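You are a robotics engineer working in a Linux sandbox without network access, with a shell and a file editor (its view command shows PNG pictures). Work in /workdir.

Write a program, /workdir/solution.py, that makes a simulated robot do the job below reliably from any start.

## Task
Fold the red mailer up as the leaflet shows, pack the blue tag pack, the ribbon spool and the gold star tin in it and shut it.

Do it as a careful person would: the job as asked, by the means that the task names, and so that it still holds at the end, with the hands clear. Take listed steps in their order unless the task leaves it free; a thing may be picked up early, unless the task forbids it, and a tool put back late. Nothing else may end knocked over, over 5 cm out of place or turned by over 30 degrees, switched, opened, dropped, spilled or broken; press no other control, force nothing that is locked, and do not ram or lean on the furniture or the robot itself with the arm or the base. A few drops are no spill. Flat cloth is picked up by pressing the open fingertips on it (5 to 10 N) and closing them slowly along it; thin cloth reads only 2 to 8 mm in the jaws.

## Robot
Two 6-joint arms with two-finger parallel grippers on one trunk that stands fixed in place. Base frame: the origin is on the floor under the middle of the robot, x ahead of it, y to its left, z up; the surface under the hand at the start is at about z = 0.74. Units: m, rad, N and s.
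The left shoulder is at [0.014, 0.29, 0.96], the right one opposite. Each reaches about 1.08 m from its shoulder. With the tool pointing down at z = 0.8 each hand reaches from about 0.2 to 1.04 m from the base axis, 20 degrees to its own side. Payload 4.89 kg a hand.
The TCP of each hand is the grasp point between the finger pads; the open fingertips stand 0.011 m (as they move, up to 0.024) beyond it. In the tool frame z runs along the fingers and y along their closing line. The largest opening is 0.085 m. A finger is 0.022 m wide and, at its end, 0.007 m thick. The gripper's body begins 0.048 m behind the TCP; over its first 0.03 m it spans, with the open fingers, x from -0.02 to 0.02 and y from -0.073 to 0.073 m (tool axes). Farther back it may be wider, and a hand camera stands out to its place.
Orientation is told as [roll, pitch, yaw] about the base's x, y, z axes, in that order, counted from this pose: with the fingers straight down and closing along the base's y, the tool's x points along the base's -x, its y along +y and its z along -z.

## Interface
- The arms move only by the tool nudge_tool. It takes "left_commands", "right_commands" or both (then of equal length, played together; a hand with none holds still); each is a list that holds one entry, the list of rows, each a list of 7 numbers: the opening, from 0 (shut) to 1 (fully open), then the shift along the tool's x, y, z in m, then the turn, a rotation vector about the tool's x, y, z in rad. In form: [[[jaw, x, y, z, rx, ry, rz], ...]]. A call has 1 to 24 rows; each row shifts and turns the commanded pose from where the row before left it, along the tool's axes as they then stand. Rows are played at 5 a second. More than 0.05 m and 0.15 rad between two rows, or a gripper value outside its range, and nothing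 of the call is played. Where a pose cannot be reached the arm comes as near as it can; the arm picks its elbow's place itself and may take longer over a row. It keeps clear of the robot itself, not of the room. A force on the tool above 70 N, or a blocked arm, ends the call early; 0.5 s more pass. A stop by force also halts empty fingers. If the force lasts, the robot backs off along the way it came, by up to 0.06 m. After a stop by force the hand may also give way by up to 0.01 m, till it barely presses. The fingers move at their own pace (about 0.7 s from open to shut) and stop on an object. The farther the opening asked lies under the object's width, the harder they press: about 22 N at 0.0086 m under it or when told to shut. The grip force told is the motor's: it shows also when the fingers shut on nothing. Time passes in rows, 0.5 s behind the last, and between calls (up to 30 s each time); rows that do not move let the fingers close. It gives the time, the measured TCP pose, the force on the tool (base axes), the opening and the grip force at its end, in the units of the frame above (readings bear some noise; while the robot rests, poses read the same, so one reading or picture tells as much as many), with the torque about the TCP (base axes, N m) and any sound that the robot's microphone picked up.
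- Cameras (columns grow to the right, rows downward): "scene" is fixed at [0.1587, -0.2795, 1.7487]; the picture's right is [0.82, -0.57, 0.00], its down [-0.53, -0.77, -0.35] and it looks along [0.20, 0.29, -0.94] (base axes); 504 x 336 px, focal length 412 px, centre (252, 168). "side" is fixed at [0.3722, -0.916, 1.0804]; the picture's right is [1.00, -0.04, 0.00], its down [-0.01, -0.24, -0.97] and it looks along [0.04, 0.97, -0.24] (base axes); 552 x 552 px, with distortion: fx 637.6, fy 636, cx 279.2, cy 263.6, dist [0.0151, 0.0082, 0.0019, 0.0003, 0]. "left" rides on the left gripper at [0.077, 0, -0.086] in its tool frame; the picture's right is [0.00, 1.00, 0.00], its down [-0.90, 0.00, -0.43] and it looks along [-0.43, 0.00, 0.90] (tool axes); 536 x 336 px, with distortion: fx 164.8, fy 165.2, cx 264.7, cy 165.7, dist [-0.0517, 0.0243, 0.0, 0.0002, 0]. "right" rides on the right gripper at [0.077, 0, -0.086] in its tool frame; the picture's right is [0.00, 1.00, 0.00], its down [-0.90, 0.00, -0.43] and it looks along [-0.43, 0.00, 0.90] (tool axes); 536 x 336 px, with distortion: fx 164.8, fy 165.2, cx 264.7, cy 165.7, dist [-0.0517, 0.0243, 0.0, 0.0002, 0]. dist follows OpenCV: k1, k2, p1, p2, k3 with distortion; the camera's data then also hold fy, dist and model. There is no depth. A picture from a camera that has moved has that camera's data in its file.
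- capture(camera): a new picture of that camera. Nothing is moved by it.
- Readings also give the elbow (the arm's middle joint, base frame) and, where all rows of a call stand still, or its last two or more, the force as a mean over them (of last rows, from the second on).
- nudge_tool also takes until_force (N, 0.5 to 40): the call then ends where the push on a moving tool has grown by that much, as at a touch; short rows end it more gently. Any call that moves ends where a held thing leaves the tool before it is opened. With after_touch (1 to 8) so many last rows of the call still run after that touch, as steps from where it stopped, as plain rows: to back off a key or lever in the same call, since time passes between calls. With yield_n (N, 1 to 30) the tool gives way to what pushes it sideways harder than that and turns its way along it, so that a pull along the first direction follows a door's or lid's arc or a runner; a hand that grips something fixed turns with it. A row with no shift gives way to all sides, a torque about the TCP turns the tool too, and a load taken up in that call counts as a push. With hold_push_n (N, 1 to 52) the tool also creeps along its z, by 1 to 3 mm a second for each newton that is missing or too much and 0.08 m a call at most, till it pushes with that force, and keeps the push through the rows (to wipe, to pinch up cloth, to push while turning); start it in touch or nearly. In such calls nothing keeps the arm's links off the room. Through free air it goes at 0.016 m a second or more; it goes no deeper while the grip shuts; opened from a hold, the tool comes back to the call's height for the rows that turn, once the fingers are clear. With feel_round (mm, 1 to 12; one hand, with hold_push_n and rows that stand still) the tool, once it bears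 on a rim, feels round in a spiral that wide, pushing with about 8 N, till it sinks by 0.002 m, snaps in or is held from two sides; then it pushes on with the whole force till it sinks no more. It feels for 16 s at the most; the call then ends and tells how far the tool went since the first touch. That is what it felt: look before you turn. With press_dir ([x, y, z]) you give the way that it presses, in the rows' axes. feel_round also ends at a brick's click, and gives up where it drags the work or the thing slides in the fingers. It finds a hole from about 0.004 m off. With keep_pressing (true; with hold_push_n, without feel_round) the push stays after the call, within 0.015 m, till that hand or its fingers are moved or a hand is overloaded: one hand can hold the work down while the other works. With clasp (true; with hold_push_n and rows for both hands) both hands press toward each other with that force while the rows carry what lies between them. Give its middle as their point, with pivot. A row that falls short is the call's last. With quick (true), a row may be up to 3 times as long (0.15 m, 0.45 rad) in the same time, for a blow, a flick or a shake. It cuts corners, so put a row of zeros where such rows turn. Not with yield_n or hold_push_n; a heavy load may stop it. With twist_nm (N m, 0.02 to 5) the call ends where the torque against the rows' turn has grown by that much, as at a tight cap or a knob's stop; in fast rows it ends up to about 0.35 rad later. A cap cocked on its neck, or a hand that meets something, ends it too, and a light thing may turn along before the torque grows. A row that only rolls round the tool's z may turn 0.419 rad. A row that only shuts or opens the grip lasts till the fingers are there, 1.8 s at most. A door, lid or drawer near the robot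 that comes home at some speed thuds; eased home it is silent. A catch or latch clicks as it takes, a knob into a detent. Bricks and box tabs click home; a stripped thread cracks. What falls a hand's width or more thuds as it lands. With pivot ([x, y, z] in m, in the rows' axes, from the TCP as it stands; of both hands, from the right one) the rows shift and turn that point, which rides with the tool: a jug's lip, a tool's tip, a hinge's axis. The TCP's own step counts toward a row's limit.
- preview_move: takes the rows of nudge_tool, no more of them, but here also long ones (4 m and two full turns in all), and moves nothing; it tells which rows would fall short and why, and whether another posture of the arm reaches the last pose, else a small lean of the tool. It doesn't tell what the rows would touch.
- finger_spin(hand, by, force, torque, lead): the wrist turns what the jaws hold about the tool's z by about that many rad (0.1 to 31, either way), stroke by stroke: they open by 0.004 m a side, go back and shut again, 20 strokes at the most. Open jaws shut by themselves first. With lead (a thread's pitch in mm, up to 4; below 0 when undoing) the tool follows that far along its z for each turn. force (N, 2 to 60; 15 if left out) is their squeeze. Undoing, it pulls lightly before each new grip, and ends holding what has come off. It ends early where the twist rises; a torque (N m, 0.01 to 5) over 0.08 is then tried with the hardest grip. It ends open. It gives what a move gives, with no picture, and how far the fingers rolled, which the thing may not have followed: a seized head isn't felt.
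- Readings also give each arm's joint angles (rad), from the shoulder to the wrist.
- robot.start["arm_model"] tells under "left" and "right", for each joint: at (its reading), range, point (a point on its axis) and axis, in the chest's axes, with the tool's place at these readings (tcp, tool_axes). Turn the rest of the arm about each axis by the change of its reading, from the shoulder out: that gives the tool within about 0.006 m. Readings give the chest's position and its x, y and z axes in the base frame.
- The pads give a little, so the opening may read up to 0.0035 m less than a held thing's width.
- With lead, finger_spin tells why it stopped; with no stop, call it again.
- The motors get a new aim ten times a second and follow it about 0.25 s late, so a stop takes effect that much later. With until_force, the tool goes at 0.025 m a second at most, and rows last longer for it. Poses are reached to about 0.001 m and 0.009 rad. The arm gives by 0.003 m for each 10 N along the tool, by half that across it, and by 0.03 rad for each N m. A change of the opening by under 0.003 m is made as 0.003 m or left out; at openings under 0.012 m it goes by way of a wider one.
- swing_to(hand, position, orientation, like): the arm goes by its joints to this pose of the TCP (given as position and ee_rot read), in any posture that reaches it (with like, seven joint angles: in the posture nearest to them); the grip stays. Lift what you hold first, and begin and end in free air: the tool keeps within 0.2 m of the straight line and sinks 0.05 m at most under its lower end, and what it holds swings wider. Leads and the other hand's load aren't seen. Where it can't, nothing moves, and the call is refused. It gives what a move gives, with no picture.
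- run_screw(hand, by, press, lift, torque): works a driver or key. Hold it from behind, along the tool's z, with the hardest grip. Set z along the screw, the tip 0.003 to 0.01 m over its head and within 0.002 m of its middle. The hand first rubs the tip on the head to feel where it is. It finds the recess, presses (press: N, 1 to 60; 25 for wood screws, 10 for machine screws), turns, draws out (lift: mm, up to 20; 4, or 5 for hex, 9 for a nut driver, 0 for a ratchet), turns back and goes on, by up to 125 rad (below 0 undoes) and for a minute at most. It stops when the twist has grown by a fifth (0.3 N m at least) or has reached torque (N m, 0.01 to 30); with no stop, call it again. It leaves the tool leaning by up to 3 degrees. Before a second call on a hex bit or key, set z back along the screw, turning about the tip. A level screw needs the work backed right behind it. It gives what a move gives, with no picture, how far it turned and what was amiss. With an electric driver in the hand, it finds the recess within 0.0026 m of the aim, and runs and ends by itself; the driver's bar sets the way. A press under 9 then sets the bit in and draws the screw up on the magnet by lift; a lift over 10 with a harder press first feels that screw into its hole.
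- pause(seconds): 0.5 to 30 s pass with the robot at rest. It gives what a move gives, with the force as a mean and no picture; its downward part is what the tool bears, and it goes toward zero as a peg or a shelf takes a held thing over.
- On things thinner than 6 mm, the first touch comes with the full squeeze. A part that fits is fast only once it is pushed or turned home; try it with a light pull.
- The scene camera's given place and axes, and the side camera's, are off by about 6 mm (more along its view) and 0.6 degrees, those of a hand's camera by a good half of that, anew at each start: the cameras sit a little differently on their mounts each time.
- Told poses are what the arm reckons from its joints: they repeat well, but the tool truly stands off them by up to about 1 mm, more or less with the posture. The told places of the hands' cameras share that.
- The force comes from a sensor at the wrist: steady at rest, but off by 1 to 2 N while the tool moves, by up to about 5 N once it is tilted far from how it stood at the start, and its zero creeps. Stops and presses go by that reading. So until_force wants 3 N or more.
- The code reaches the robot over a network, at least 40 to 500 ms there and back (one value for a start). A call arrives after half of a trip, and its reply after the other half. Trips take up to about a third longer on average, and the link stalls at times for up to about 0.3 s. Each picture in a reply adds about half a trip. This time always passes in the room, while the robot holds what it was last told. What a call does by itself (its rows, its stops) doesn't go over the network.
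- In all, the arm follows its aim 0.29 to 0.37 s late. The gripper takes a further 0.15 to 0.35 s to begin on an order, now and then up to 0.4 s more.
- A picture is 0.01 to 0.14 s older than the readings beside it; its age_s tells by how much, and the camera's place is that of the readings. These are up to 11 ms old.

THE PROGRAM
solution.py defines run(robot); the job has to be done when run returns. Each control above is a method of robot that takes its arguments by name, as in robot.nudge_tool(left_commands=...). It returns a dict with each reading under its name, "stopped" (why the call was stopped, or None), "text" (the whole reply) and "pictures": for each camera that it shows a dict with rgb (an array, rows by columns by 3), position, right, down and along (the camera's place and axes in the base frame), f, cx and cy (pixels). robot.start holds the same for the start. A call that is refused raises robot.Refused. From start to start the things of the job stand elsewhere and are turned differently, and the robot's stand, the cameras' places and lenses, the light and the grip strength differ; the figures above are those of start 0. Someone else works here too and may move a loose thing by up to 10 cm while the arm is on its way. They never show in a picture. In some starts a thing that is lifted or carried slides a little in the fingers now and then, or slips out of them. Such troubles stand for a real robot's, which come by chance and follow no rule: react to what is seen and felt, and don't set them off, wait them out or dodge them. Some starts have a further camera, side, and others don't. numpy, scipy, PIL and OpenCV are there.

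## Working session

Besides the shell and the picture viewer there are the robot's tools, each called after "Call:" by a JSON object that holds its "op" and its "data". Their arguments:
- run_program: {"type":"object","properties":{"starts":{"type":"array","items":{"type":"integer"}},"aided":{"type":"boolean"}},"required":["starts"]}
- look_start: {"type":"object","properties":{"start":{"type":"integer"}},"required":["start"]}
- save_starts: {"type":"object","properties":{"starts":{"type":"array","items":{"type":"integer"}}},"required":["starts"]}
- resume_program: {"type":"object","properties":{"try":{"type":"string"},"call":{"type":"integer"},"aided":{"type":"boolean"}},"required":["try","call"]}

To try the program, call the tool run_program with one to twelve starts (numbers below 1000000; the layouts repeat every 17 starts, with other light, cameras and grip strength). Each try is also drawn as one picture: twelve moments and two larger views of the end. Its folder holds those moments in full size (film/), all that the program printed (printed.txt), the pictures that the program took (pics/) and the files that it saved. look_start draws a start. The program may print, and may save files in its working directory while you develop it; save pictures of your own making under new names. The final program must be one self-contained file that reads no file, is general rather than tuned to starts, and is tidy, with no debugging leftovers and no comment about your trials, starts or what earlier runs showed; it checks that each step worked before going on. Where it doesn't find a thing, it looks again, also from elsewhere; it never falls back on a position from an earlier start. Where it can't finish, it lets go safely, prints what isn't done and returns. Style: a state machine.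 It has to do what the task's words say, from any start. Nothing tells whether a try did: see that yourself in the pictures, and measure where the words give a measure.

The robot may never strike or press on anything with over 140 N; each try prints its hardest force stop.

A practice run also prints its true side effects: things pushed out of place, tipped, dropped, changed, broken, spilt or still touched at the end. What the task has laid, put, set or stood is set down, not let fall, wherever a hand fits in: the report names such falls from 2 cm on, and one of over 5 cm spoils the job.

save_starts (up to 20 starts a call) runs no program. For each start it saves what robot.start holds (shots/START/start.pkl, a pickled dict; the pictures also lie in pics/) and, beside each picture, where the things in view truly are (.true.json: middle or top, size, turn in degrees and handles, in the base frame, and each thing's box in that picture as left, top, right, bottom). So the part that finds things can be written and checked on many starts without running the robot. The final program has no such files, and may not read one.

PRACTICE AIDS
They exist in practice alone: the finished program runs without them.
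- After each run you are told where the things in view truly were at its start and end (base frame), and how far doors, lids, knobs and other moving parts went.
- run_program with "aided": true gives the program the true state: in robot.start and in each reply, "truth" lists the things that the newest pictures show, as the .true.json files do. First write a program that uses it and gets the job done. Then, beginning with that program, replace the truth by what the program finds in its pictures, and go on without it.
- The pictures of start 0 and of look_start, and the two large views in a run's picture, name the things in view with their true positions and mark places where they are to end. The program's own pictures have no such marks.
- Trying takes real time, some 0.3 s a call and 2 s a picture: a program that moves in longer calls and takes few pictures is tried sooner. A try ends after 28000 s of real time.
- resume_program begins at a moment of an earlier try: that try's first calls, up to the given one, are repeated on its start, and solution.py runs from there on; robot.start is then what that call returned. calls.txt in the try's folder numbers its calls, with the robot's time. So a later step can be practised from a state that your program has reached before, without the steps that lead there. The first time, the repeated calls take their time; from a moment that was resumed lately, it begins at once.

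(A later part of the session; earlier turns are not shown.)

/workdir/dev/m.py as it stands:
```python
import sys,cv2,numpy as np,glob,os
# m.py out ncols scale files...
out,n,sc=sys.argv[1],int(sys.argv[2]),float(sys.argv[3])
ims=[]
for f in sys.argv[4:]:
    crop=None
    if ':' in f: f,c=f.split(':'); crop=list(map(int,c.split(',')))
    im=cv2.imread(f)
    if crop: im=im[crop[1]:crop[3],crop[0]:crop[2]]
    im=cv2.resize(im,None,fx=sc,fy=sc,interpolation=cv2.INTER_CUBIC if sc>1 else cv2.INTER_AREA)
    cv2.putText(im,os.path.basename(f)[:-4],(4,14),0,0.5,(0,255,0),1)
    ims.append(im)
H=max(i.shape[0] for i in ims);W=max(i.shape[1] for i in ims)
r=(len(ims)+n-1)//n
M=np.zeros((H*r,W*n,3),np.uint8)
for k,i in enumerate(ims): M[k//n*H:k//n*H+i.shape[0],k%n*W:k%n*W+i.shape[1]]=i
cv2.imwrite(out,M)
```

View /workdir/tmp/a.png

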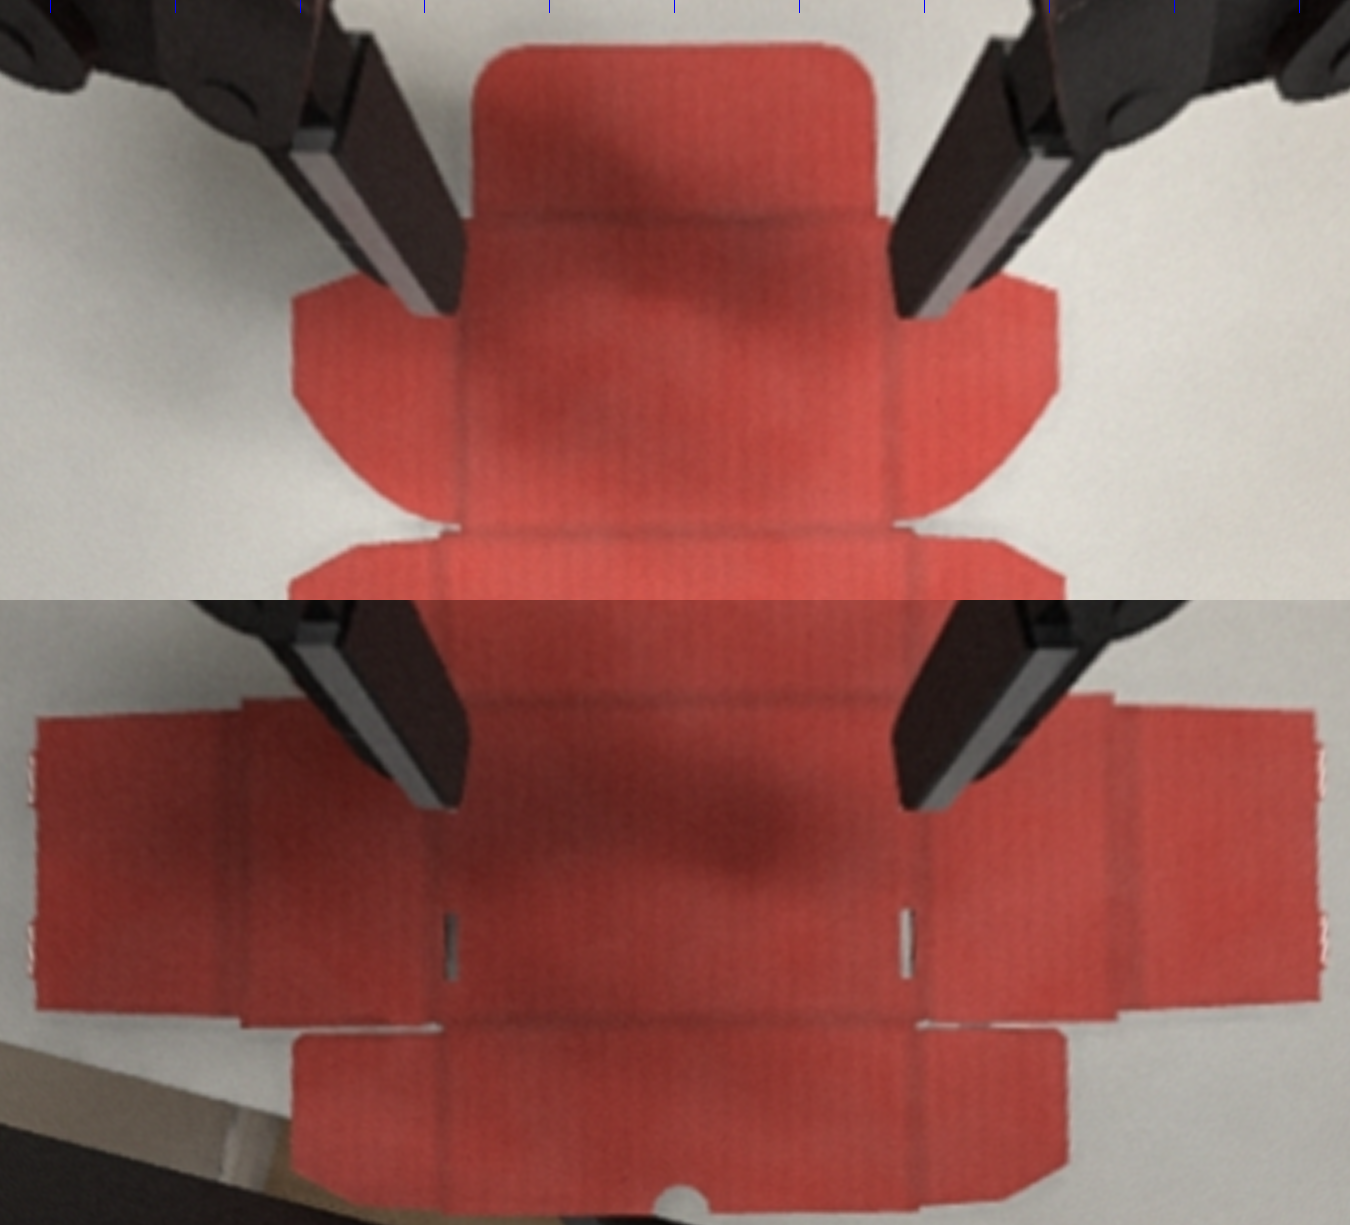

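View /workdir/tmp/b.png

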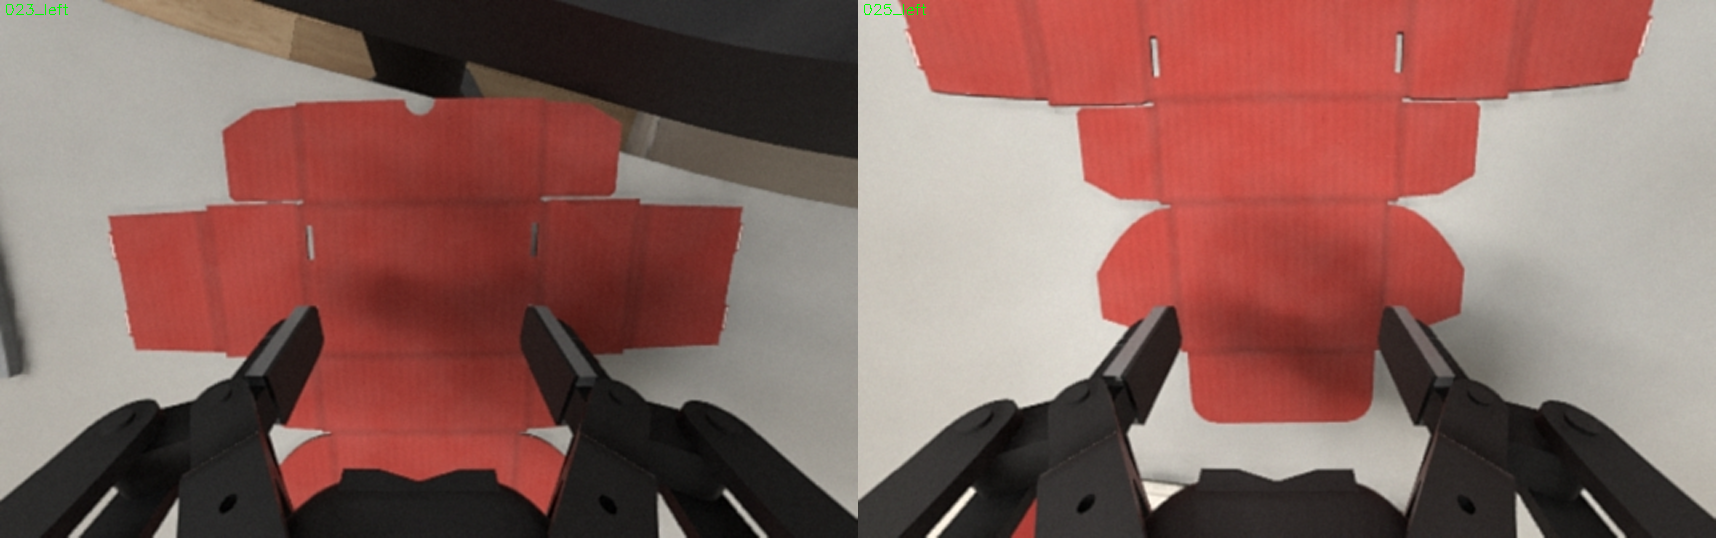

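```bash
cd /workdir; cat > dev/lib1.py <<'E'
import numpy as np, cv2, json, pickle, os, time
from scipy.spatial.transform import Rotation as Rot
np.set_printoptions(precision=4,suppress=True,linewidth=200)
R0=np.diag([-1.,1.,-1.])
D=np.pi/180
def rpy2R(rpy): return Rot.from_euler('xyz',rpy).as_matrix()@R0
def R2rpy(R): return Rot.from_matrix(R@R0).as_euler('xyz')
def rv(v): return Rot.from_rotvec(v).as_matrix()
def Rx(a): return rv([a*D,0,0])
def Ry(a): return rv([0,a*D,0])
def Rz(a): return rv([0,0,a*D])
def V(*a): return np.array(a,float)
def ori(z,x):
    z=V(*z);z/=np.linalg.norm(z);x=V(*x);x-=z*(x@z);x/=np.linalg.norm(x)
    return np.stack([x,np.cross(z,x),z],1)
def tipz(j):
    y=0.037-0.0427*(1-j)
    return 0.011+np.sqrt(0.0575**2-y*y)-0.044
SHORT={'front wall':'F','back wall':'B','lid':'lid','tuck flap':'tuck','right lid wing':'Rw','left lid wing':'Lw','right back ear':'RBe','left back ear':'LBe','right front ear':'RFe','left front ear':'LFe','right outer wall':'Ro','right wall top':'Rt','right inner wall':'Ri','left outer wall':'Lo','left wall top':'Lt','left inner wall':'Li'}
class Bot:
    """poses are fingertip poses in the mailer frame, mm"""
    def __init__(s,robot):
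        s.r=robot; s.last=robot.start; s.p={};s.R={};s.j={}; s.n=0
        for h in('left','right'): s.sync(h); s.j[h]=min(1,s.last[h+'_grip_width']/0.085)
        s.truth={}; s.note(); s.frame()
    def note(s):
        s.now={t['name']:t for t in s.last.get('truth',[])}; s.truth.update(s.now)
    def frame(s,m=None):
        m=m or s.truth['red mailer']; s.o=V(m['centre'][0],m['centre'][1],0.74); s.M=Rz(m['yaw'])
    def sync(s,h):
        s.p[h]=np.array(s.last[h+'_position'],float); s.R[h]=rpy2R(s.last[h+'_ee_rot'])
    def world(s,p,R,j):
        R=s.M@R; return s.o+s.M@V(*p)/1000-R[:,2]*tipz(j),R
    def local(s,h,meas=False):
        p,R=(np.array(s.last[h+'_position']),rpy2R(s.last[h+'_ee_rot'])) if meas else (s.p[h],s.R[h])
        return s.M.T@(p+R[:,2]*tipz(s.j[h])-s.o)*1000,s.M.T@R,s.j[h]
    def call(s,name,**kw):
        s.n+=1; L=getattr(s.r,name)(**kw)
        if 'time' in L: s.last=L
        if 'truth' in L: s.last['truth']=L['truth']; s.note()
        return L
    def move(s,left=None,right=None,step=40,turn=8,tag='',**kw):
        """each hand: list of (p,R,j) (None keeps); equal lengths"""
        W={h:([w] if isinstance(w,tuple) else w) for h,w in(('left',left),('right',right)) if w is not None}
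        cur={h:s.local(h) for h in W}; seq={h:[] for h in W}
        for i in range(max(map(len,W.values()))):
            tg={};n=1
            for h in W:
                w=tuple(W[h][min(i,len(W[h])-1)])+(None,None)
                t=[cur[h][k] if w[k] is None else w[k] for k in range(3)]; t[0]=V(*t[0]); tg[h]=t
                ang=np.linalg.norm(Rot.from_matrix(cur[h][1].T@t[1]).as_rotvec())/D
                n=max(n,int(np.ceil(np.linalg.norm(t[0]-cur[h][0])/step-1e-6)),int(np.ceil(ang/turn-1e-6)))
            for h in W:
                a,t=cur[h],tg[h]; w=Rot.from_matrix(a[1].T@t[1]).as_rotvec()
                for k in range(1,n+1):
                    j=a[2]+(t[2]-a[2])*k/n
                    seq[h].append((*s.world(a[0]+(t[0]-a[0])*k/n,a[1]@rv(w*k/n),j),j))
                cur[h]=t
        N=len(next(iter(seq.values())))
        for k in range(0,N,24):
            cmd={}
            for h in W:
                rows=[]
                for p,R,j in seq[h][k:k+24]:
                    rows.append([float(v) for v in (min(1,max(0,j)),*(s.R[h].T@(p-s.p[h])),*Rot.from_matrix(s.R[h].T@R).as_rotvec())]); s.p[h],s.R[h],s.j[h]=p,R,j
                cmd[h+'_commands']=[rows]
            L=s.call('nudge_tool',**cmd,**kw)
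            if L['stopped'] or kw.get('hold_push_n') or kw.get('yield_n'):
                for h in W: s.sync(h)
                if L['stopped']: break
        s.show(tag,W); return L
    def show(s,tag='',hands=('left','right')):
        L=s.last; t=f"#{s.n} {tag} t={L['time']}"
        for h in hands:
            m=s.local(h,True)[0]
            t+=f" | {h[0]} {np.round(m,1)} e{np.round(m-s.local(h)[0],1)} F{np.round(s.M.T@L[h+'_contact_force'],1)} w{L[h+'_grip_width']*1000:.1f}"
        print(t, L['stopped'] or '', L.get('sound',''))
        s.angles()
    def angles(s):
        t=' '.join(f"{v}={s.now['red mailer '+k]['now']:.0f}" for k,v in SHORT.items() if 'red mailer '+k in s.now)
        if 'red mailer' in s.now:
            m=s.now['red mailer']; t+=f" pos{np.round(s.M.T@(V(*m['centre'])-s.o)*1000)} yaw{m['yaw']} tilt{m['tilt']}"
        if t!=getattr(s,'prev',None): print('      ',t)
        s.prev=t
    def cap(s,*cams):
        for c in cams: L=s.call('capture',camera=c)
        s.angles(); return L
    def pause(s,t):
        s.call('pause',seconds=t); s.show('pause',())
DOWN=ori([0,0,-1],[0,-1,0])
E
cat > dev/e2.py <<'E'
def run(robot):
    b=Bot(robot)
    HL=Ry(-30)@DOWN
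    b.move(left=((0,0,150),HL,0),right=((258,0,150),DOWN,0))
    b.move(left=((0,0,15),),right=((258,0,15),))
    b.move(right=((258,0,-5),),step=2,until_force=3)
    print(b.last['text'])
    z=b.local('right',True)[0][2]
    b.move(left=((0,0,-5),),step=2,until_force=10)
    b.pause(1); b.show()
    b.cap('side','scene')
    b.move(right=((258,0,z+1),))
    b.move(right=((245,0,z+1),),step=1,until_force=4)
    b.cap('side')
    p=b.local('right')[0]
    L=p[0]-7-93.5
    for a in (3,6,10,15,20,30,45,60):
        b.move(right=((93.5+7+(L-0.3)*np.cos(a*D),0,z+1+L*np.sin(a*D)),),step=3,tag=str(a))
        if a in (10,30,60): b.cap('side')
    b.move(right=((300,0,150),),step=20)
    b.cap('side')
    b.pause(5);b.pause(10)
    b.cap('side')
E
cat dev/lib1.py dev/e2.py > solution.py
```

```text
(no output)
```

Call:
{"op": "run_program", "data": {"starts": [9], "aided": true}}

```text
start 9: the program ran to its end; ended at 49 s after 26 calls; force stops 0; side effects: gift mailer is still touched; picture: runs/003_start9/film.png
truly, at the start (base frame, m): red mailer middle [0.441, 0.099, 0.741], turned -81.0 degrees; blue tag pack middle [0.577, -0.21, 0.756], turned -80.0 degrees; red mailer inside top [0.445, 0.1, 0.743], turned -81.0 degrees; ribbon spool middle [0.399, -0.24, 0.756], turned -80.0 degrees; gold star tin middle [0.488, -0.225, 0.756], turned -80.0 degrees; red mailer back wall middle [0.538, 0.115, 0.741], turned to -0.0 degrees (shut 90.0, open 0.0); red mailer left back ear middle [0.518, 0.231, 0.741], turned to 0.0 degrees (shut 90.0, open 0.0); red mailer lid middle [0.633, 0.131, 0.741], turned to -0.0 degrees (shut 90.0, open 0.0); red mailer left lid wing middle [0.616, 0.239, 0.741], turned to 0.0 degrees (shut 90.0, open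 0.0); red mailer left outer wall middle [0.42, 0.227, 0.741], turned to 0.0 degrees (shut 90.0, open 0.0); red mailer right back ear middle [0.556, -0.001, 0.741], turned to 0.0 degrees (shut 90.0, open 0.0); red mailer right lid wing middle [0.651, 0.023, 0.741], turned to 0.0 degrees (shut 90.0, open 0.0); red mailer left wall top middle [0.414, 0.267, 0.741], turned to 0.0 degrees (shut 90.0, open 0.0); goods board middle [0.488, -0.225, 0.744], turned -80.0 degrees; red mailer tuck flap middle [0.725, 0.146, 0.741], turned to -0.0 degrees (shut 90.0, open 0.0); red mailer right outer wall middle [0.463, -0.029, 0.741], turned to 0.0 degrees (shut 90.0, open 0.0)
truly, at the end (base frame, m): red mailer middle [0.441, 0.099, 0.741], turned -81.0 degrees; blue tag pack middle [0.577, -0.21, 0.756], turned -80.0 degrees; red mailer inside top [0.445, 0.1, 0.743], turned -81.0 degrees; ribbon spool middle [0.399, -0.24, 0.756], turned -80.0 degrees; gold star tin middle [0.488, -0.225, 0.756], turned -80.0 degrees; red mailer front wall middle [0.345, 0.083, 0.741], turned to 0.0 degrees (shut 90.0, open 0.0); red mailer back wall middle [0.538, 0.115, 0.741], turned to -0.0 degrees (shut 90.0, open 0.0); red mailer left outer wall middle [0.42, 0.227, 0.741], turned to -0.0 degrees (shut 90.0, open 0.0); red mailer right outer wall middle [0.463, -0.029, 0.741], turned to -0.0 degrees (shut 90.0, open 0.0); red mailer left front ear middle [0.327, 0.2, 0.741], turned to -0.0 degrees (shut 90.0, open 0.0); red mailer left back ear middle [0.518, 0.231, 0.742], turned to 0.0 degrees (shut 90.0, open 0.0); red mailer left wall top middle [0.414, 0.267, 0.741], turned to 0.0 degrees (shut 90.0, open 0.0); red mailer right front ear middle [0.365, -0.033, 0.741], turned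 to -0.0 degrees (shut 90.0, open 0.0); red mailer right back ear middle [0.556, -0.001, 0.741], turned to 0.0 degrees (shut 90.0, open 0.0); goods board middle [0.488, -0.225, 0.744], turned -80.0 degrees; red mailer right wall top middle [0.469, -0.068, 0.741], turned to -0.0 degrees (shut 90.0, open 0.0)
truly, parts that move: red mailer back wall turns from 90 (shut) to 0 (open) degrees: -0 at the start, -0 to -0 on the way, -0 at the end; red mailer left back ear turns from 90 (shut) to 0 (open) degrees: 0 at the start, 0 to 0 on the way, 0 at the end; red mailer lid turns from 90 (shut) to 0 (open) degrees: -0 at the start, -0 to -0 on the way, -0 at the end; red mailer left lid wing turns from 90 (shut) to 0 (open) degrees: 0 at the start, 0 to 0 on the way, 0 at the end; red mailer left outer wall turns from 90 (shut) to 0 (open) degrees: 0 at the start, 0 to 0 on the way, -0 at the end; red mailer right back ear turns from 90 (shut) to 0 (open) degrees: 0 at the start, 0 to 0 on the way, 0 at the end; red mailer right lid wing turns from 90 (shut) to 0 (open) degrees: 0 at the start, 0 to 0 on the way, 0 at the end; red mailer left wall top turns from 90 (shut) to 0 (open) degrees: 0 at the start, 0 to 0 on the way, 0 at the end
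turn about the tool's z of: [2.793, -3.142]
chest position: [-0.0001, 0.0, 0.96]
chest axes: [[1.0, 0.0, 0.0], [0.0, 1.0, 0.0], [0.0, 0.0, 1.0]]
stopped in row 10 (right hand): the force on the tool changed by as much as was asked; the commanded pose now lies on the row's line, as far along as the tool got
#4  t=8.4 | l [ 0.2 -0.1  4.5] e[0. 0. 0.] F[-0.1  0.9  2.2] w0.0 stopped in row 9 (left hand): the force on the tool changed by as much as was asked; the commanded pose now lies on the row's line, as far along as the tool got 
       F=0 B=-0 LBe=0 RFe=0 LFe=0 Ro=0 Rt=-0 Ri=-0 Lo=0 Lt=-0 pos[0. 0. 1.] yaw-81.0 tilt0
#5 pause t=10.0  
#5  t=10.0 | l [ 0.2 -0.1  4.5] e[0. 0. 0.] F[-0.3  0.9  2.7] w0.0 | r [258.2  -0.5  -0.1] e[0. 0. 0.] F[ 0.1 -0.8  0.3] w0.0  
#8  t=11.0 | r [258.1  -0.5   0.9] e[ 0.1 -0.5  0. ] F[ 0.1 -0.5 -0.1] w0.0  
#9  t=13.9 | r [248.3   0.4   2.5] e[0. 0. 0.] F[ 0.7 -0.2  2.3] w0.0 stopped in row 12 (right hand): the force on the tool changed by as much as was asked; the commanded pose now lies on the row's line, as far along as the tool got 
#11 3 t=15.2 | r [248.2   0.2   6.3] e[ 0.5  0.2 -2.3] F[-0.3 -0.2 -0.3] w0.0  
       F=0 B=-0 LBe=0 RFe=0 LFe=0 Ro=0 Rt=-0 Ri=-0 Lo=-0 Lt=-0 pos[0. 0. 1.] yaw-81.0 tilt0
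#12 6 t=16.5 | r [247.3  -0.6  14.6] e[ 0.1 -0.6 -1.7] F[ 0.2 -0.2 -1. ] w0.0  
#13 10 t=17.9 | r [246.    0.1  25.5] e[ 0.3  0.1 -1.1] F[ 0.2  0.1 -0.2] w0.0  
       F=0 B=-0 LBe=0 RFe=0 LFe=0 Ro=0 Rt=-0 Ri=-0 Lo=-0 Lt=0 pos[0. 0. 1.] yaw-81.0 tilt0
#15 15 t=19.7 | r [242.7  -0.2  37.9] e[-0.2 -0.2 -1.2] F[ 0.3 -0.1 -0.3] w0.0  
#16 20 t=21.3 | r [239.4  -0.4  50. ] e[ 0.4 -0.4 -1.4] F[ 0.6 -0.3  0.1] w0.0  
       F=0 B=-0 LBe=0 RFe=-0 LFe=-0 Ro=0 Rt=-0 Ri=-0 Lo=-0 Lt=0 pos[0. 0. 1.] yaw-81.0 tilt0
#17 30 t=23.8 | r [228.1   0.   73.1] e[-0.1  0.  -1.7] F[ 0.3 -0.   0.1] w0.0  
       F=0 B=-0 LBe=0 RFe=-0 LFe=-0 Ro=0 Rt=-0 Ri=0 Lo=-0 Lt=0 pos[0. 0. 1.] yaw-81.0 tilt0
#19 45 t=27.1 | r [205.1  -0.1 103.8] e[ 0.3 -0.1 -1.6] F[ 0.3 -0.8 -0.5] w0.0  
       F=0 B=-0 RBe=0 LBe=0 RFe=-0 LFe=-0 Ro=0 Rt=-0 Ri=0 Lo=-0 Lt=0 pos[0. 0. 1.] yaw-81.0 tilt0
#20 60 t=30.4 | r [175.3  -0.2 127.8] e[ 1.  -0.2 -1.1] F[ 0.1  0.1 -0.3] w0.0  
#22  t=32.5 | r [301.1  -0.4 149. ] e[ 1.1 -0.4 -1. ] F[-0.2 -0.4  0.2] w0.0  
       F=0 B=-0 RBe=0 LBe=0 RFe=-0 LFe=0 Ro=0 Rt=-0 Lo=-0 Lt=0 pos[0. 0. 1.] yaw-81.0 tilt0
#24 pause t=38.2  
       F=0 B=-0 RBe=0 LBe=0 RFe=-0 LFe=-0 Ro=-0 Rt=-0 Lo=-0 Lt=0 pos[0. 0. 1.] yaw-81.0 tilt0
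#25 pause t=48.7
```

```bash
cd /workdir; P=runs/003_start9/pics; ls $P | grep png | tr '\n' ' '; head -8 runs/003_start9/printed.txt;  python3 dev/m.py tmp/a.png 3 1 $(ls $P/*side.png | sed -n 2,4p)
```

```text
000_left.png 000_right.png 000_scene.png 000_side.png 007_side.png 008_scene.png 011_side.png 016_side.png 021_side.png 025_side.png 028_side.png 033_side.png #1  t=2.1 | l [ -0.1  -0.4 150.1] e[-0.1 -0.4  0.1] F[-1.2  1.4 -0.2] w0.0 | r [258.3  -0.8 150.1] e[ 0.3 -0.8  0.1] F[ 0.8 -0.1 -0.2] w0.0  
       F=0 B=-0 LBe=0 RFe=-0 LFe=-0 Ro=0 Rt=0 Ri=0 Lo=0 Lt=0 pos[0. 0. 1.] yaw-81.0 tilt0
#2  t=3.5 | l [ 0.3 -0.  14.6] e[ 0.3 -0.  -0.4] F[-0.5  0.9  0. ] w0.0 | r [258.2  -0.5  14.9] e[ 0.2 -0.5 -0.1] F[0.3 0.8 0.2] w0.0  
#3  t=6.0 | r [258.2  -0.5  -0.1] e[0. 0. 0.] F[-0.  -0.8  0.7] w0.0 stopped in row 10 (right hand): the force on the tool changed by as much as was asked; the commanded pose now lies on the row's line, as far along as the tool got 
time: 6.0
left_position: [0.439, 0.1108, 0.7758]
left_ee_rot: [-0.522, 0.0, 0.16]
left_contact_force: [1.0, 0.4, 0.5]
```

View /workdir/tmp/a.png

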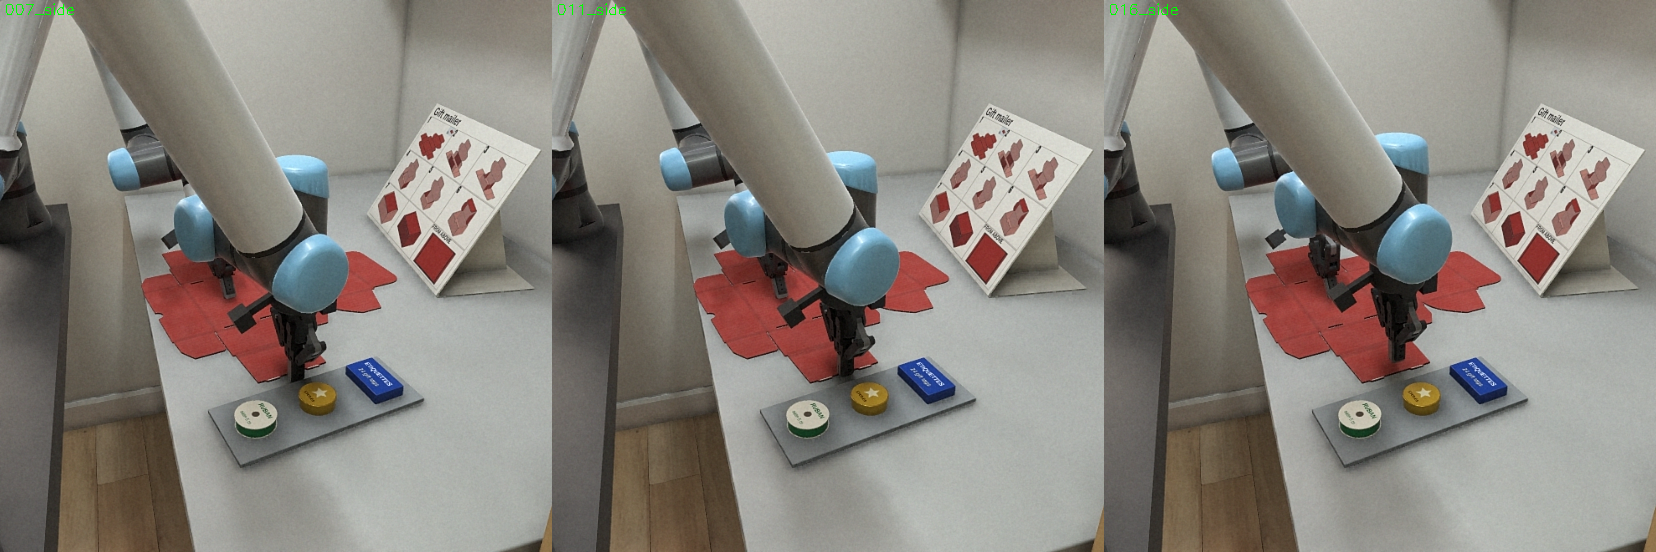

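```bash
cd /workdir; cat > dev/e3.py <<'E'
def run(robot):
    t0=time.time()
    b=Bot(robot)
    HL=Ry(-30)@DOWN
    b.move(left=((0,0,150),HL,0),right=((258,0,150),DOWN,0))
    b.move(left=((0,0,15),),right=((235,0,15),))
    b.move(left=((0,0,-5),),step=2,until_force=10)
    b.move(left=((0,0,1),))
    b.move(right=((235,0,-5),),step=2,until_force=3)
    b.move(right=[((235,0,8),),((258,0,8),)])
    b.move(right=((258,0,-5),),step=2,until_force=3)
    z=b.local('right',True)[0][2]
    b.move(right=((258,0,z-0.7),))
    for x in (255,254,253,252,251,250):
        b.move(right=((x,0,z-0.7),))
    L=250-7-93.5
    for a in (1,2,3,6,10,15):
        b.move(right=((93.5+7+(L-0.3)*np.cos(a*D),0,z+L*np.sin(a*D)),),step=3,tag=str(a))
    print(time.time()-t0)
E
cat dev/lib1.py dev/e3.py > solution.py
```

```text
(no output)
```

Call:
{"op": "run_program", "data": {"starts": [9], "aided": true}}

```text
start 9: the program ran to its end; ended at 25 s after 20 calls; force stops 0; side effects: gift mailer is still touched; picture: runs/004_start9/film.png
truly, at the start (base frame, m): red mailer middle [0.441, 0.099, 0.741], turned -81.0 degrees; blue tag pack middle [0.577, -0.21, 0.756], turned -80.0 degrees; red mailer inside top [0.445, 0.1, 0.743], turned -81.0 degrees; ribbon spool middle [0.399, -0.24, 0.756], turned -80.0 degrees; gold star tin middle [0.488, -0.225, 0.756], turned -80.0 degrees; red mailer back wall middle [0.538, 0.115, 0.741], turned to -0.0 degrees (shut 90.0, open 0.0); red mailer left back ear middle [0.518, 0.231, 0.741], turned to 0.0 degrees (shut 90.0, open 0.0); red mailer lid middle [0.633, 0.131, 0.741], turned to -0.0 degrees (shut 90.0, open 0.0); red mailer left lid wing middle [0.616, 0.239, 0.741], turned to 0.0 degrees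 (shut 90.0, open 0.0); red mailer left outer wall middle [0.42, 0.227, 0.741], turned to 0.0 degrees (shut 90.0, open 0.0); red mailer right back ear middle [0.556, -0.001, 0.741], turned to 0.0 degrees (shut 90.0, open 0.0); red mailer right lid wing middle [0.651, 0.023, 0.741], turned to 0.0 degrees (shut 90.0, open 0.0); red mailer left wall top middle [0.414, 0.267, 0.741], turned to 0.0 degrees (shut 90.0, open 0.0); goods board middle [0.488, -0.225, 0.744], turned -80.0 degrees; red mailer tuck flap middle [0.725, 0.146, 0.741], turned to -0.0 degrees (shut 90.0, open 0.0); red mailer right outer wall middle [0.463, -0.029, 0.741], turned to 0.0 degrees (shut 90.0, open 0.0)
truly, at the end (base frame, m): red mailer middle [0.442, 0.1, 0.741], turned -81.0 degrees; blue tag pack middle [0.577, -0.21, 0.756], turned -80.0 degrees; red mailer inside top [0.446, 0.101, 0.743], turned -81.0 degrees; ribbon spool middle [0.399, -0.24, 0.756], turned -80.0 degrees; gold star tin middle [0.488, -0.225, 0.756], turned -80.0 degrees; red mailer right inner wall middle [0.476, -0.106, 0.743], turned to 0.0 degrees (shut 90.0, open 0.0); red mailer right wall top middle [0.469, -0.067, 0.742], turned to 0.0 degrees (shut 90.0, open 0.0); red mailer front wall middle [0.345, 0.084, 0.742], turned to 0.0 degrees (shut 90.0, open 0.0); goods board middle [0.488, -0.225, 0.744], turned -80.0 degrees; red mailer back wall middle [0.539, 0.116, 0.741], turned to -0.0 degrees (shut 90.0, open 0.0); red mailer left outer wall middle [0.421, 0.228, 0.742], turned to 0.0 degrees (shut 90.0, open 0.0); red mailer right outer wall middle [0.463, -0.028, 0.742], turned to 0.6 degrees (shut 90.0, open 0.0); red mailer left front ear middle [0.327, 0.201, 0.742], turned to 0.0 degrees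 (shut 90.0, open 0.0); red mailer left back ear middle [0.518, 0.232, 0.742], turned to 0.0 degrees (shut 90.0, open 0.0); red mailer left wall top middle [0.414, 0.268, 0.742], turned to -0.0 degrees (shut 90.0, open 0.0); red mailer right front ear middle [0.365, -0.032, 0.742], turned to 0.0 degrees (shut 90.0, open 0.0)
truly, parts that move: red mailer back wall turns from 90 (shut) to 0 (open) degrees: -0 at the start, -0 to -0 on the way, -0 at the end; red mailer left back ear turns from 90 (shut) to 0 (open) degrees: 0 at the start, 0 to 0 on the way, 0 at the end; red mailer lid turns from 90 (shut) to 0 (open) degrees: -0 at the start, -0 to -0 on the way, -0 at the end; red mailer left lid wing turns from 90 (shut) to 0 (open) degrees: 0 at the start, 0 to 0 on the way, 0 at the end; red mailer left outer wall turns from 90 (shut) to 0 (open) degrees: 0 at the start, 0 to 0 on the way, 0 at the end; red mailer right back ear turns from 90 (shut) to 0 (open) degrees: 0 at the start, 0 to 0 on the way, 0 at the end; red mailer right lid wing turns from 90 (shut) to 0 (open) degrees: 0 at the start, 0 to 0 on the way, 0 at the end; red mailer left wall top turns from 90 (shut) to 0 (open) degrees: 0 at the start, 0 to 0 on the way, -0 at the end
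 t=6.0 | l [-0.4 -0.4  4.3] e[0. 0. 0.] F[-0.6  1.   2.7] w0.0 stopped in row 10 (left hand): the force on the tool changed by as much as was asked; the commanded pose now lies on the row's line, as far along as the tool got 
       F=0 B=0 RBe=0 LBe=0 RFe=0 LFe=0 Ro=0 Rt=-0 Ri=-0 Lo=0 pos[0. 0. 1.] yaw-81.0 tilt0
#4  t=6.9 | l [ 0.2 -0.1  3.4] e[ 0.2 -0.1  2.4] F[-3.2 -2.4 10.4] w0.0  
       F=0 B=0 RBe=0 LBe=0 RFe=0 LFe=0 Ro=0 Rt=-0 Ri=-0 Lo=0 pos[0. 1. 1.] yaw-81.0 tilt0
#5  t=9.2 | r [235.3  -0.6   3. ] e[0. 0. 0.] F[-0.  -0.3  0.8] w0.0 stopped in row 9 (right hand): the force on the tool changed by as much as was asked; the commanded pose now lies on the row's line, as far along as the tool got 
       F=0 B=0 RBe=0 LBe=0 RFe=0 LFe=0 Ro=0 Rt=-0 Ri=0 Lo=0 pos[0. 1. 1.] yaw-81.0 tilt0
#6  t=10.2 | r [258.6  -0.1   8.2] e[ 0.6 -0.1  0.2] F[0.2 0.4 0.8] w0.0  
       F=0 B=0 LBe=0 RFe=0 LFe=0 Ro=0 Rt=-0 Ri=0 Lo=0 Lt=-0 pos[0. 1. 1.] yaw-81.0 tilt0
#7  t=12.1 | r [258.6  -0.2  -0.1] e[0. 0. 0.] F[ 0.1 -0.6  0.5] w0.0 stopped in row 7 (right hand): the force on the tool changed by as much as was asked; the commanded pose now lies on the row's line, as far along as the tool got 
#8  t=13.0 | r [257.7   0.1  -0.3] e[-0.3  0.1  0.5] F[ 1.6 -1.   2.8] w0.0  
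#9  t=13.8 | r [255.1   0.   -0.2] e[0.1 0.  0.6] F[2.2 0.1 3.3] w0.0  
#10  t=14.7 | r [254.6  -0.   -0.2] e[ 0.6 -0.   0.6] F[2.2 0.3 3. ] w0.0  
#11  t=15.5 | r [253.1   0.4  -0.1] e[0.1 0.4 0.7] F[ 1.8 -0.5  3.5] w0.0  
       F=0 B=-0 LBe=0 RFe=0 LFe=0 Ro=0 Rt=-0 Ri=0 Lo=0 Lt=-0 pos[0. 1. 1.] yaw-81.0 tilt0
#12  t=16.4 | r [252.7   0.4  -0.1] e[0.7 0.4 0.7] F[1.9 0.3 3.1] w0.0  
#13  t=17.2 | r [251.2  -0.3  -0.2] e[ 0.2 -0.3  0.6] F[2.  0.5 3.7] w0.0  
#14  t=18.1 | r [250.5   0.2  -0.3] e[0.5 0.2 0.5] F[ 2.  -1.2  3.9] w0.0  
#15 1 t=19.1 | r [249.3   0.4   2.5] e[-0.3  0.4 -0. ] F[ 0.9 -0.3 -0.6] w0.0  
       F=0 B=-0 LBe=0 RFe=0 LFe=0 Ro=1 Rt=0 Ri=0 Lo=0 Lt=-0 pos[-1.  1.  2.] yaw-81.0 tilt0
#16 2 t=20.0 | r [249.3   0.5   4.5] e[-0.3  0.5 -0.6] F[ 0.1 -0.5 -0.5] w0.0  
#17 3 t=20.9 | r [249.3   0.2   7.7] e[-0.2  0.2 -0. ] F[ 0.3  0.1 -0.2] w0.0  
       F=0 B=-0 LBe=0 RFe=0 LFe=0 Ro=1 Rt=0 Ri=0 Lo=0 Lt=-0 pos[-1.  1.  1.] yaw-81.0 tilt0
#18 6 t=22.1 | r [248.3  -0.   15.7] e[-0.6 -0.   0.2] F[ 0.7 -0.1 -0.1] w0.0  
#19 10 t=23.6 | r [247.1   0.3  25.5] e[-0.3  0.3 -0.4] F[-0.1  0.1 -0.2] w0.0  
#20 15 t=25.2 | r [243.6   0.1  38. ] e[-1.1  0.1 -0.6] F[-0.1  0.2  0.1] w0.0  
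36.877845764160156
```

```bash
cd /workdir; cat $(ls -d runs/* | tail -1)/printed.txt | cut -c1-170
```

```text
#1  t=2.1 | l [ -0.   -0.4 149.9] e[-0.  -0.4 -0.1] F[-1.1  1.5 -0.2] w0.0 | r [258.3  -0.5 150.1] e[ 0.3 -0.5  0.1] F[ 0.9 -0.2 -0.3] w0.0  
       F=0 B=-0 LBe=0 RFe=-0 LFe=-0 Ro=0 Rt=0 Ri=0 Lo=0 Lt=0 pos[0. 0. 1.] yaw-81.0 tilt0
#2  t=3.5 | l [-0.1 -0.8 14.8] e[-0.1 -0.8 -0.2] F[-0.2  1.1  0. ] w0.0 | r [235.5  -0.3  15.2] e[ 0.5 -0.3  0.2] F[0.4 0.7 0.1] w0.0  
       F=0 B=-0 RBe=0 LBe=0 RFe=-0 LFe=-0 Ro=0 Rt=0 Ri=0 Lo=0 pos[0. 0. 1.] yaw-81.0 tilt0
#3  t=6.0 | l [-0.4 -0.4  4.3] e[0. 0. 0.] F[-0.6  1.   2.7] w0.0 stopped in row 10 (left hand): the force on the tool changed by as much as was asked; the commanded pose
       F=0 B=0 RBe=0 LBe=0 RFe=0 LFe=0 Ro=0 Rt=-0 Ri=-0 Lo=0 pos[0. 0. 1.] yaw-81.0 tilt0
#4  t=6.9 | l [ 0.2 -0.1  3.4] e[ 0.2 -0.1  2.4] F[-3.2 -2.4 10.4] w0.0  
       F=0 B=0 RBe=0 LBe=0 RFe=0 LFe=0 Ro=0 Rt=-0 Ri=-0 Lo=0 pos[0. 1. 1.] yaw-81.0 tilt0
#5  t=9.2 | r [235.3  -0.6   3. ] e[0. 0. 0.] F[-0.  -0.3  0.8] w0.0 stopped in row 9 (right hand): the force on the tool changed by as much as was asked; the commanded p
       F=0 B=0 RBe=0 LBe=0 RFe=0 LFe=0 Ro=0 Rt=-0 Ri=0 Lo=0 pos[0. 1. 1.] yaw-81.0 tilt0
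#6  t=10.2 | r [258.6  -0.1   8.2] e[ 0.6 -0.1  0.2] F[0.2 0.4 0.8] w0.0  
       F=0 B=0 LBe=0 RFe=0 LFe=0 Ro=0 Rt=-0 Ri=0 Lo=0 Lt=-0 pos[0. 1. 1.] yaw-81.0 tilt0
#7  t=12.1 | r [258.6  -0.2  -0.1] e[0. 0. 0.] F[ 0.1 -0.6  0.5] w0.0 stopped in row 7 (right hand): the force on the tool changed by as much as was asked; the commanded 
#8  t=13.0 | r [257.7   0.1  -0.3] e[-0.3  0.1  0.5] F[ 1.6 -1.   2.8] w0.0  
#9  t=13.8 | r [255.1   0.   -0.2] e[0.1 0.  0.6] F[2.2 0.1 3.3] w0.0  
#10  t=14.7 | r [254.6  -0.   -0.2] e[ 0.6 -0.   0.6] F[2.2 0.3 3. ] w0.0  
#11  t=15.5 | r [253.1   0.4  -0.1] e[0.1 0.4 0.7] F[ 1.8 -0.5  3.5] w0.0  
       F=0 B=-0 LBe=0 RFe=0 LFe=0 Ro=0 Rt=-0 Ri=0 Lo=0 Lt=-0 pos[0. 1. 1.] yaw-81.0 tilt0
#12  t=16.4 | r [252.7   0.4  -0.1] e[0.7 0.4 0.7] F[1.9 0.3 3.1] w0.0  
#13  t=17.2 | r [251.2  -0.3  -0.2] e[ 0.2 -0.3  0.6] F[2.  0.5 3.7] w0.0  
#14  t=18.1 | r [250.5   0.2  -0.3] e[0.5 0.2 0.5] F[ 2.  -1.2  3.9] w0.0  
#15 1 t=19.1 | r [249.3   0.4   2.5] e[-0.3  0.4 -0. ] F[ 0.9 -0.3 -0.6] w0.0  
       F=0 B=-0 LBe=0 RFe=0 LFe=0 Ro=1 Rt=0 Ri=0 Lo=0 Lt=-0 pos[-1.  1.  2.] yaw-81.0 tilt0
#16 2 t=20.0 | r [249.3   0.5   4.5] e[-0.3  0.5 -0.6] F[ 0.1 -0.5 -0.5] w0.0  
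#17 3 t=20.9 | r [249.3   0.2   7.7] e[-0.2  0.2 -0. ] F[ 0.3  0.1 -0.2] w0.0  
       F=0 B=-0 LBe=0 RFe=0 LFe=0 Ro=1 Rt=0 Ri=0 Lo=0 Lt=-0 pos[-1.  1.  1.] yaw-81.0 tilt0
#18 6 t=22.1 | r [248.3  -0.   15.7] e[-0.6 -0.   0.2] F[ 0.7 -0.1 -0.1] w0.0  
#19 10 t=23.6 | r [247.1   0.3  25.5] e[-0.3  0.3 -0.4] F[-0.1  0.1 -0.2] w0.0  
#20 15 t=25.2 | r [243.6   0.1  38. ] e[-1.1  0.1 -0.6] F[-0.1  0.2  0.1] w0.0  
36.877845764160156
```

```bash
cd /workdir; cat > dev/e3.py <<'E'
def run(robot):
    b=Bot(robot)
    HL=Ry(-30)@DOWN
    b.move(left=((0,0,150),HL,0),right=((258,0,150),DOWN,0))
    b.move(left=((0,0,15),),right=((258,0,15),))
    b.move(left=((0,0,0),),step=3)
    b.cap('side')
    b.move(right=((258,0,-0.8),),step=3)
    for x in (251,250,249,248,247,246):
        b.move(right=((x,0,-0.8),))
    L=246-7-93.5
    for a in (1,2,3,6,10,15,30):
        b.move(right=((93.5+7+(L-0.3)*np.cos(a*D),0,L*np.sin(a*D)),),step=3,tag=str(a))
    b.cap('side')
E
cat dev/lib1.py dev/e3.py > solution.py; cat > dev/last.sh <<'E'
cat $(ls -d /workdir/runs/* | tail -1)/printed.txt | sed 's/the force on the tool changed.*/FORCE/' | cut -c1-${1:-190}
E
chmod +x dev/last.sh
```

```text
(no output)
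```

Call:
{"op": "run_program", "data": {"starts": [9], "aided": true}}

```text
start 9: the program ran to its end; ended at 23 s after 19 calls; force stops 0; side effects: gift mailer is still touched; picture: runs/005_start9/film.png
truly, at the start (base frame, m): red mailer middle [0.441, 0.099, 0.741], turned -81.0 degrees; blue tag pack middle [0.577, -0.21, 0.756], turned -80.0 degrees; red mailer inside top [0.445, 0.1, 0.743], turned -81.0 degrees; ribbon spool middle [0.399, -0.24, 0.756], turned -80.0 degrees; gold star tin middle [0.488, -0.225, 0.756], turned -80.0 degrees; red mailer back wall middle [0.538, 0.115, 0.741], turned to -0.0 degrees (shut 90.0, open 0.0); red mailer left back ear middle [0.518, 0.231, 0.741], turned to 0.0 degrees (shut 90.0, open 0.0); red mailer lid middle [0.633, 0.131, 0.741], turned to -0.0 degrees (shut 90.0, open 0.0); red mailer left lid wing middle [0.616, 0.239, 0.741], turned to 0.0 degrees (shut 90.0, open 0.0); red mailer left outer wall middle [0.42, 0.227, 0.741], turned to 0.0 degrees (shut 90.0, open 0.0); red mailer right back ear middle [0.556, -0.001, 0.741], turned to 0.0 degrees (shut 90.0, open 0.0); red mailer right lid wing middle [0.651, 0.023, 0.741], turned to 0.0 degrees (shut 90.0, open 0.0); red mailer left wall top middle [0.414, 0.267, 0.741], turned to 0.0 degrees (shut 90.0, open 0.0); goods board middle [0.488, -0.225, 0.744], turned -80.0 degrees; red mailer tuck flap middle [0.725, 0.146, 0.741], turned to -0.0 degrees (shut 90.0, open 0.0); red mailer right outer wall middle [0.463, -0.029, 0.741], turned to 0.0 degrees (shut 90.0, open 0.0)
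truly, at the end (base frame, m): red mailer middle [0.441, 0.101, 0.741], turned -81.0 degrees; blue tag pack middle [0.577, -0.21, 0.756], turned -80.0 degrees; red mailer inside top [0.445, 0.101, 0.743], turned -81.0 degrees; ribbon spool middle [0.399, -0.24, 0.756], turned -80.0 degrees; gold star tin middle [0.488, -0.225, 0.756], turned -80.0 degrees; red mailer right inner wall middle [0.475, -0.105, 0.742], turned to -1.1 degrees (shut 90.0, open 0.0); red mailer front wall middle [0.345, 0.085, 0.742], turned to 0.0 degrees (shut 90.0, open 0.0); red mailer back wall middle [0.538, 0.117, 0.742], turned to 0.0 degrees (shut 90.0, open 0.0); red mailer right wall top middle [0.469, -0.067, 0.743], turned to -1.1 degrees (shut 90.0, open 0.0); red mailer left outer wall middle [0.42, 0.229, 0.742], turned to 0.0 degrees (shut 90.0, open 0.0); goods board middle [0.488, -0.225, 0.744], turned -80.0 degrees; red mailer right outer wall middle [0.462, -0.027, 0.742], turned to 1.1 degrees (shut 90.0, open 0.0); red mailer left front ear middle [0.327, 0.201, 0.742], turned to 0.0 degrees (shut 90.0, open 0.0); red mailer left back ear middle [0.518, 0.233, 0.742], turned to 0.0 degrees (shut 90.0, open 0.0); red mailer left wall top middle [0.414, 0.268, 0.742], turned to -0.0 degrees (shut 90.0, open 0.0); red mailer right front ear middle [0.365, -0.031, 0.742], turned to 0.0 degrees (shut 90.0, open 0.0)
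truly, parts that move: red mailer back wall turns from 90 (shut) to 0 (open) degrees: -0 at the start, -0 to -0 on the way, 0 at the end; red mailer left back ear turns from 90 (shut) to 0 (open) degrees: 0 at the start, 0 to 0 on the way, 0 at the end; red mailer lid turns from 90 (shut) to 0 (open) degrees: -0 at the start, -0 to -0 on the way, -0 at the end; red mailer left lid wing turns from 90 (shut) to 0 (open) degrees: 0 at the start, 0 to 0 on the way, 0 at the end; red mailer left outer wall turns from 90 (shut) to 0 (open) degrees: 0 at the start, 0 to 0 on the way, 0 at the end; red mailer right back ear turns from 90 (shut) to 0 (open) degrees: 0 at the start, 0 to 0 on the way, 0 at the end; red mailer right lid wing turns from 90 (shut) to 0 (open) degrees: 0 at the start, 0 to 0 on the way, 0 at the end; red mailer left wall top turns from 90 (shut) to 0 (open) degrees: 0 at the start, 0 to 0 on the way, -0 at the end
[-0.1 -0.4  0.1] F[-1.2  1.4 -0.2] w0.0 | r [258.3  -0.8 150.1] e[ 0.3 -0.8  0.1] F[ 0.8 -0.1 -0.2] w0.0  
       F=0 B=-0 LBe=0 RFe=-0 LFe=-0 Ro=0 Rt=0 Ri=0 Lo=0 Lt=0 pos[0. 0. 1.] yaw-81.0 tilt0
#2  t=3.5 | l [ 0.3 -0.  14.6] e[ 0.3 -0.  -0.4] F[-0.5  0.9  0. ] w0.0 | r [258.2  -0.5  14.9] e[ 0.2 -0.5 -0.1] F[0.3 0.8 0.2] w0.0  
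#3  t=5.2 | l [ 0.1 -0.1  3.3] e[ 0.1 -0.1  3.3] F[-1.2  0.2 10.1] w0.0  
       F=0 B=-0 LBe=0 RFe=0 LFe=0 Ro=0 Rt=-0 Ri=-0 Lo=0 Lt=-0 pos[0. 0. 1.] yaw-81.0 tilt0
#5  t=7.1 | r [258.   -0.8  -0.1] e[ 0.  -0.8  0.7] F[-0.2  0.   1. ] w0.0  
#6  t=8.0 | r [251.5  -0.7  -0.2] e[ 0.5 -0.7  0.6] F[ 1.8 -0.5  2.7] w0.0  
#7  t=8.8 | r [250.2  -0.5  -0.1] e[ 0.2 -0.5  0.7] F[ 0.7 -0.2  0.4] w0.0  
       F=0 B=-0 LBe=0 RFe=0 LFe=0 Ro=0 Rt=-0 Ri=0 Lo=0 Lt=-0 pos[0. 0. 1.] yaw-81.0 tilt0
#8  t=9.7 | r [249.9  -0.5  -0. ] e[ 0.9 -0.5  0.8] F[2.5 1.4 0. ] w0.0  
       F=0 B=0 LBe=0 RFe=0 LFe=0 Ro=0 Rt=0 Ri=0 Lo=0 Lt=-0 pos[0. 0. 1.] yaw-81.0 tilt0
#9  t=10.6 | r [249.8  -0.4   0.1] e[ 1.8 -0.4  0.9] F[3.2 1.5 0.1] w0.0  
#10  t=11.4 | r [249.   -0.4   0.1] e[ 2.  -0.4  0.9] F[ 5.2 -0.4  0.3] w0.0  
       F=0 B=0 LBe=0 RFe=0 LFe=0 Ro=0 Rt=0 Ri=0 Lo=0 Lt=-0 pos[-1.  0.  1.] yaw-81.0 tilt0
#11  t=12.3 | r [248.9  -0.5  -0. ] e[ 2.9 -0.5  0.8] F[ 7.1 -0.6  0.4] w0.0  
#12 1 t=13.3 | r [248.4  -0.4   2.6] e[ 2.7 -0.4  0. ] F[ 7.4  0.  -0.1] w0.0  
       F=0 B=-0 LBe=0 RFe=0 LFe=0 Ro=0 Rt=1 Ri=1 Lo=0 Lt=-0 pos[-1.  0.  1.] yaw-81.0 tilt0
#13 2 t=14.2 | r [247.8  -0.5   6. ] e[ 2.2 -0.5  0.9] F[ 6.2 -0.2 -0.6] w0.0  
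       F=0 B=0 LBe=0 RFe=0 LFe=0 Ro=0 Rt=2 Ri=2 Lo=0 Lt=0 pos[-2.  0.  1.] yaw-81.0 tilt0
#14 3 t=15.0 | r [247.3  -0.5   8. ] e[ 1.8 -0.5  0.4] F[ 5.8  1.3 -0.5] w0.0  
       F=0 B=0 LBe=0 RFe=0 LFe=0 Ro=0 Rt=3 Ri=3 Lo=0 Lt=0 pos[-2.  0.  1.] yaw-81.0 tilt0
#15 6 t=16.3 | r [246.3  -0.6  15.4] e[ 1.4 -0.6  0.2] F[ 5.9 -0.7 -0.3] w0.0  
       F=0 B=0 LBe=0 RFe=0 LFe=0 Ro=0 Rt=6 Ri=6 Lo=0 Lt=0 pos[-2.  0.  1.] yaw-81.0 tilt0
#16 10 t=17.7 | r [244.6  -0.4  26.1] e[ 1.1 -0.4  0.8] F[4.3 0.1 0. ] w0.0  
       F=0 B=0 LBe=0 RFe=0 LFe=0 Ro=3 Rt=7 Ri=7 Lo=0 Lt=0 pos[-2.  0.  1.] yaw-81.0 tilt0
#17 15 t=19.4 | r [241.6  -0.5  38.1] e[ 0.8 -0.5  0.4] F[ 4.1  0.8 -0.4] w0.0  
       F=0 B=0 LBe=0 RFe=0 LFe=0 Ro=7 Rt=8 Ri=7 Lo=0 Lt=0 pos[-2.  0.  1.] yaw-81.0 tilt0
#18 30 t=22.7 | r [226.9  -0.6  73. ] e[ 0.7 -0.6  0.2] F[ 0.9 -0.1 -0.6] w0.0  
       F=0 B=0 LBe=0 RFe=0 LFe=0 Ro=1 Rt=-1 Ri=-1 Lo=0 Lt=-0 pos[-2.  0.  1.] yaw-81.0 tilt0
```

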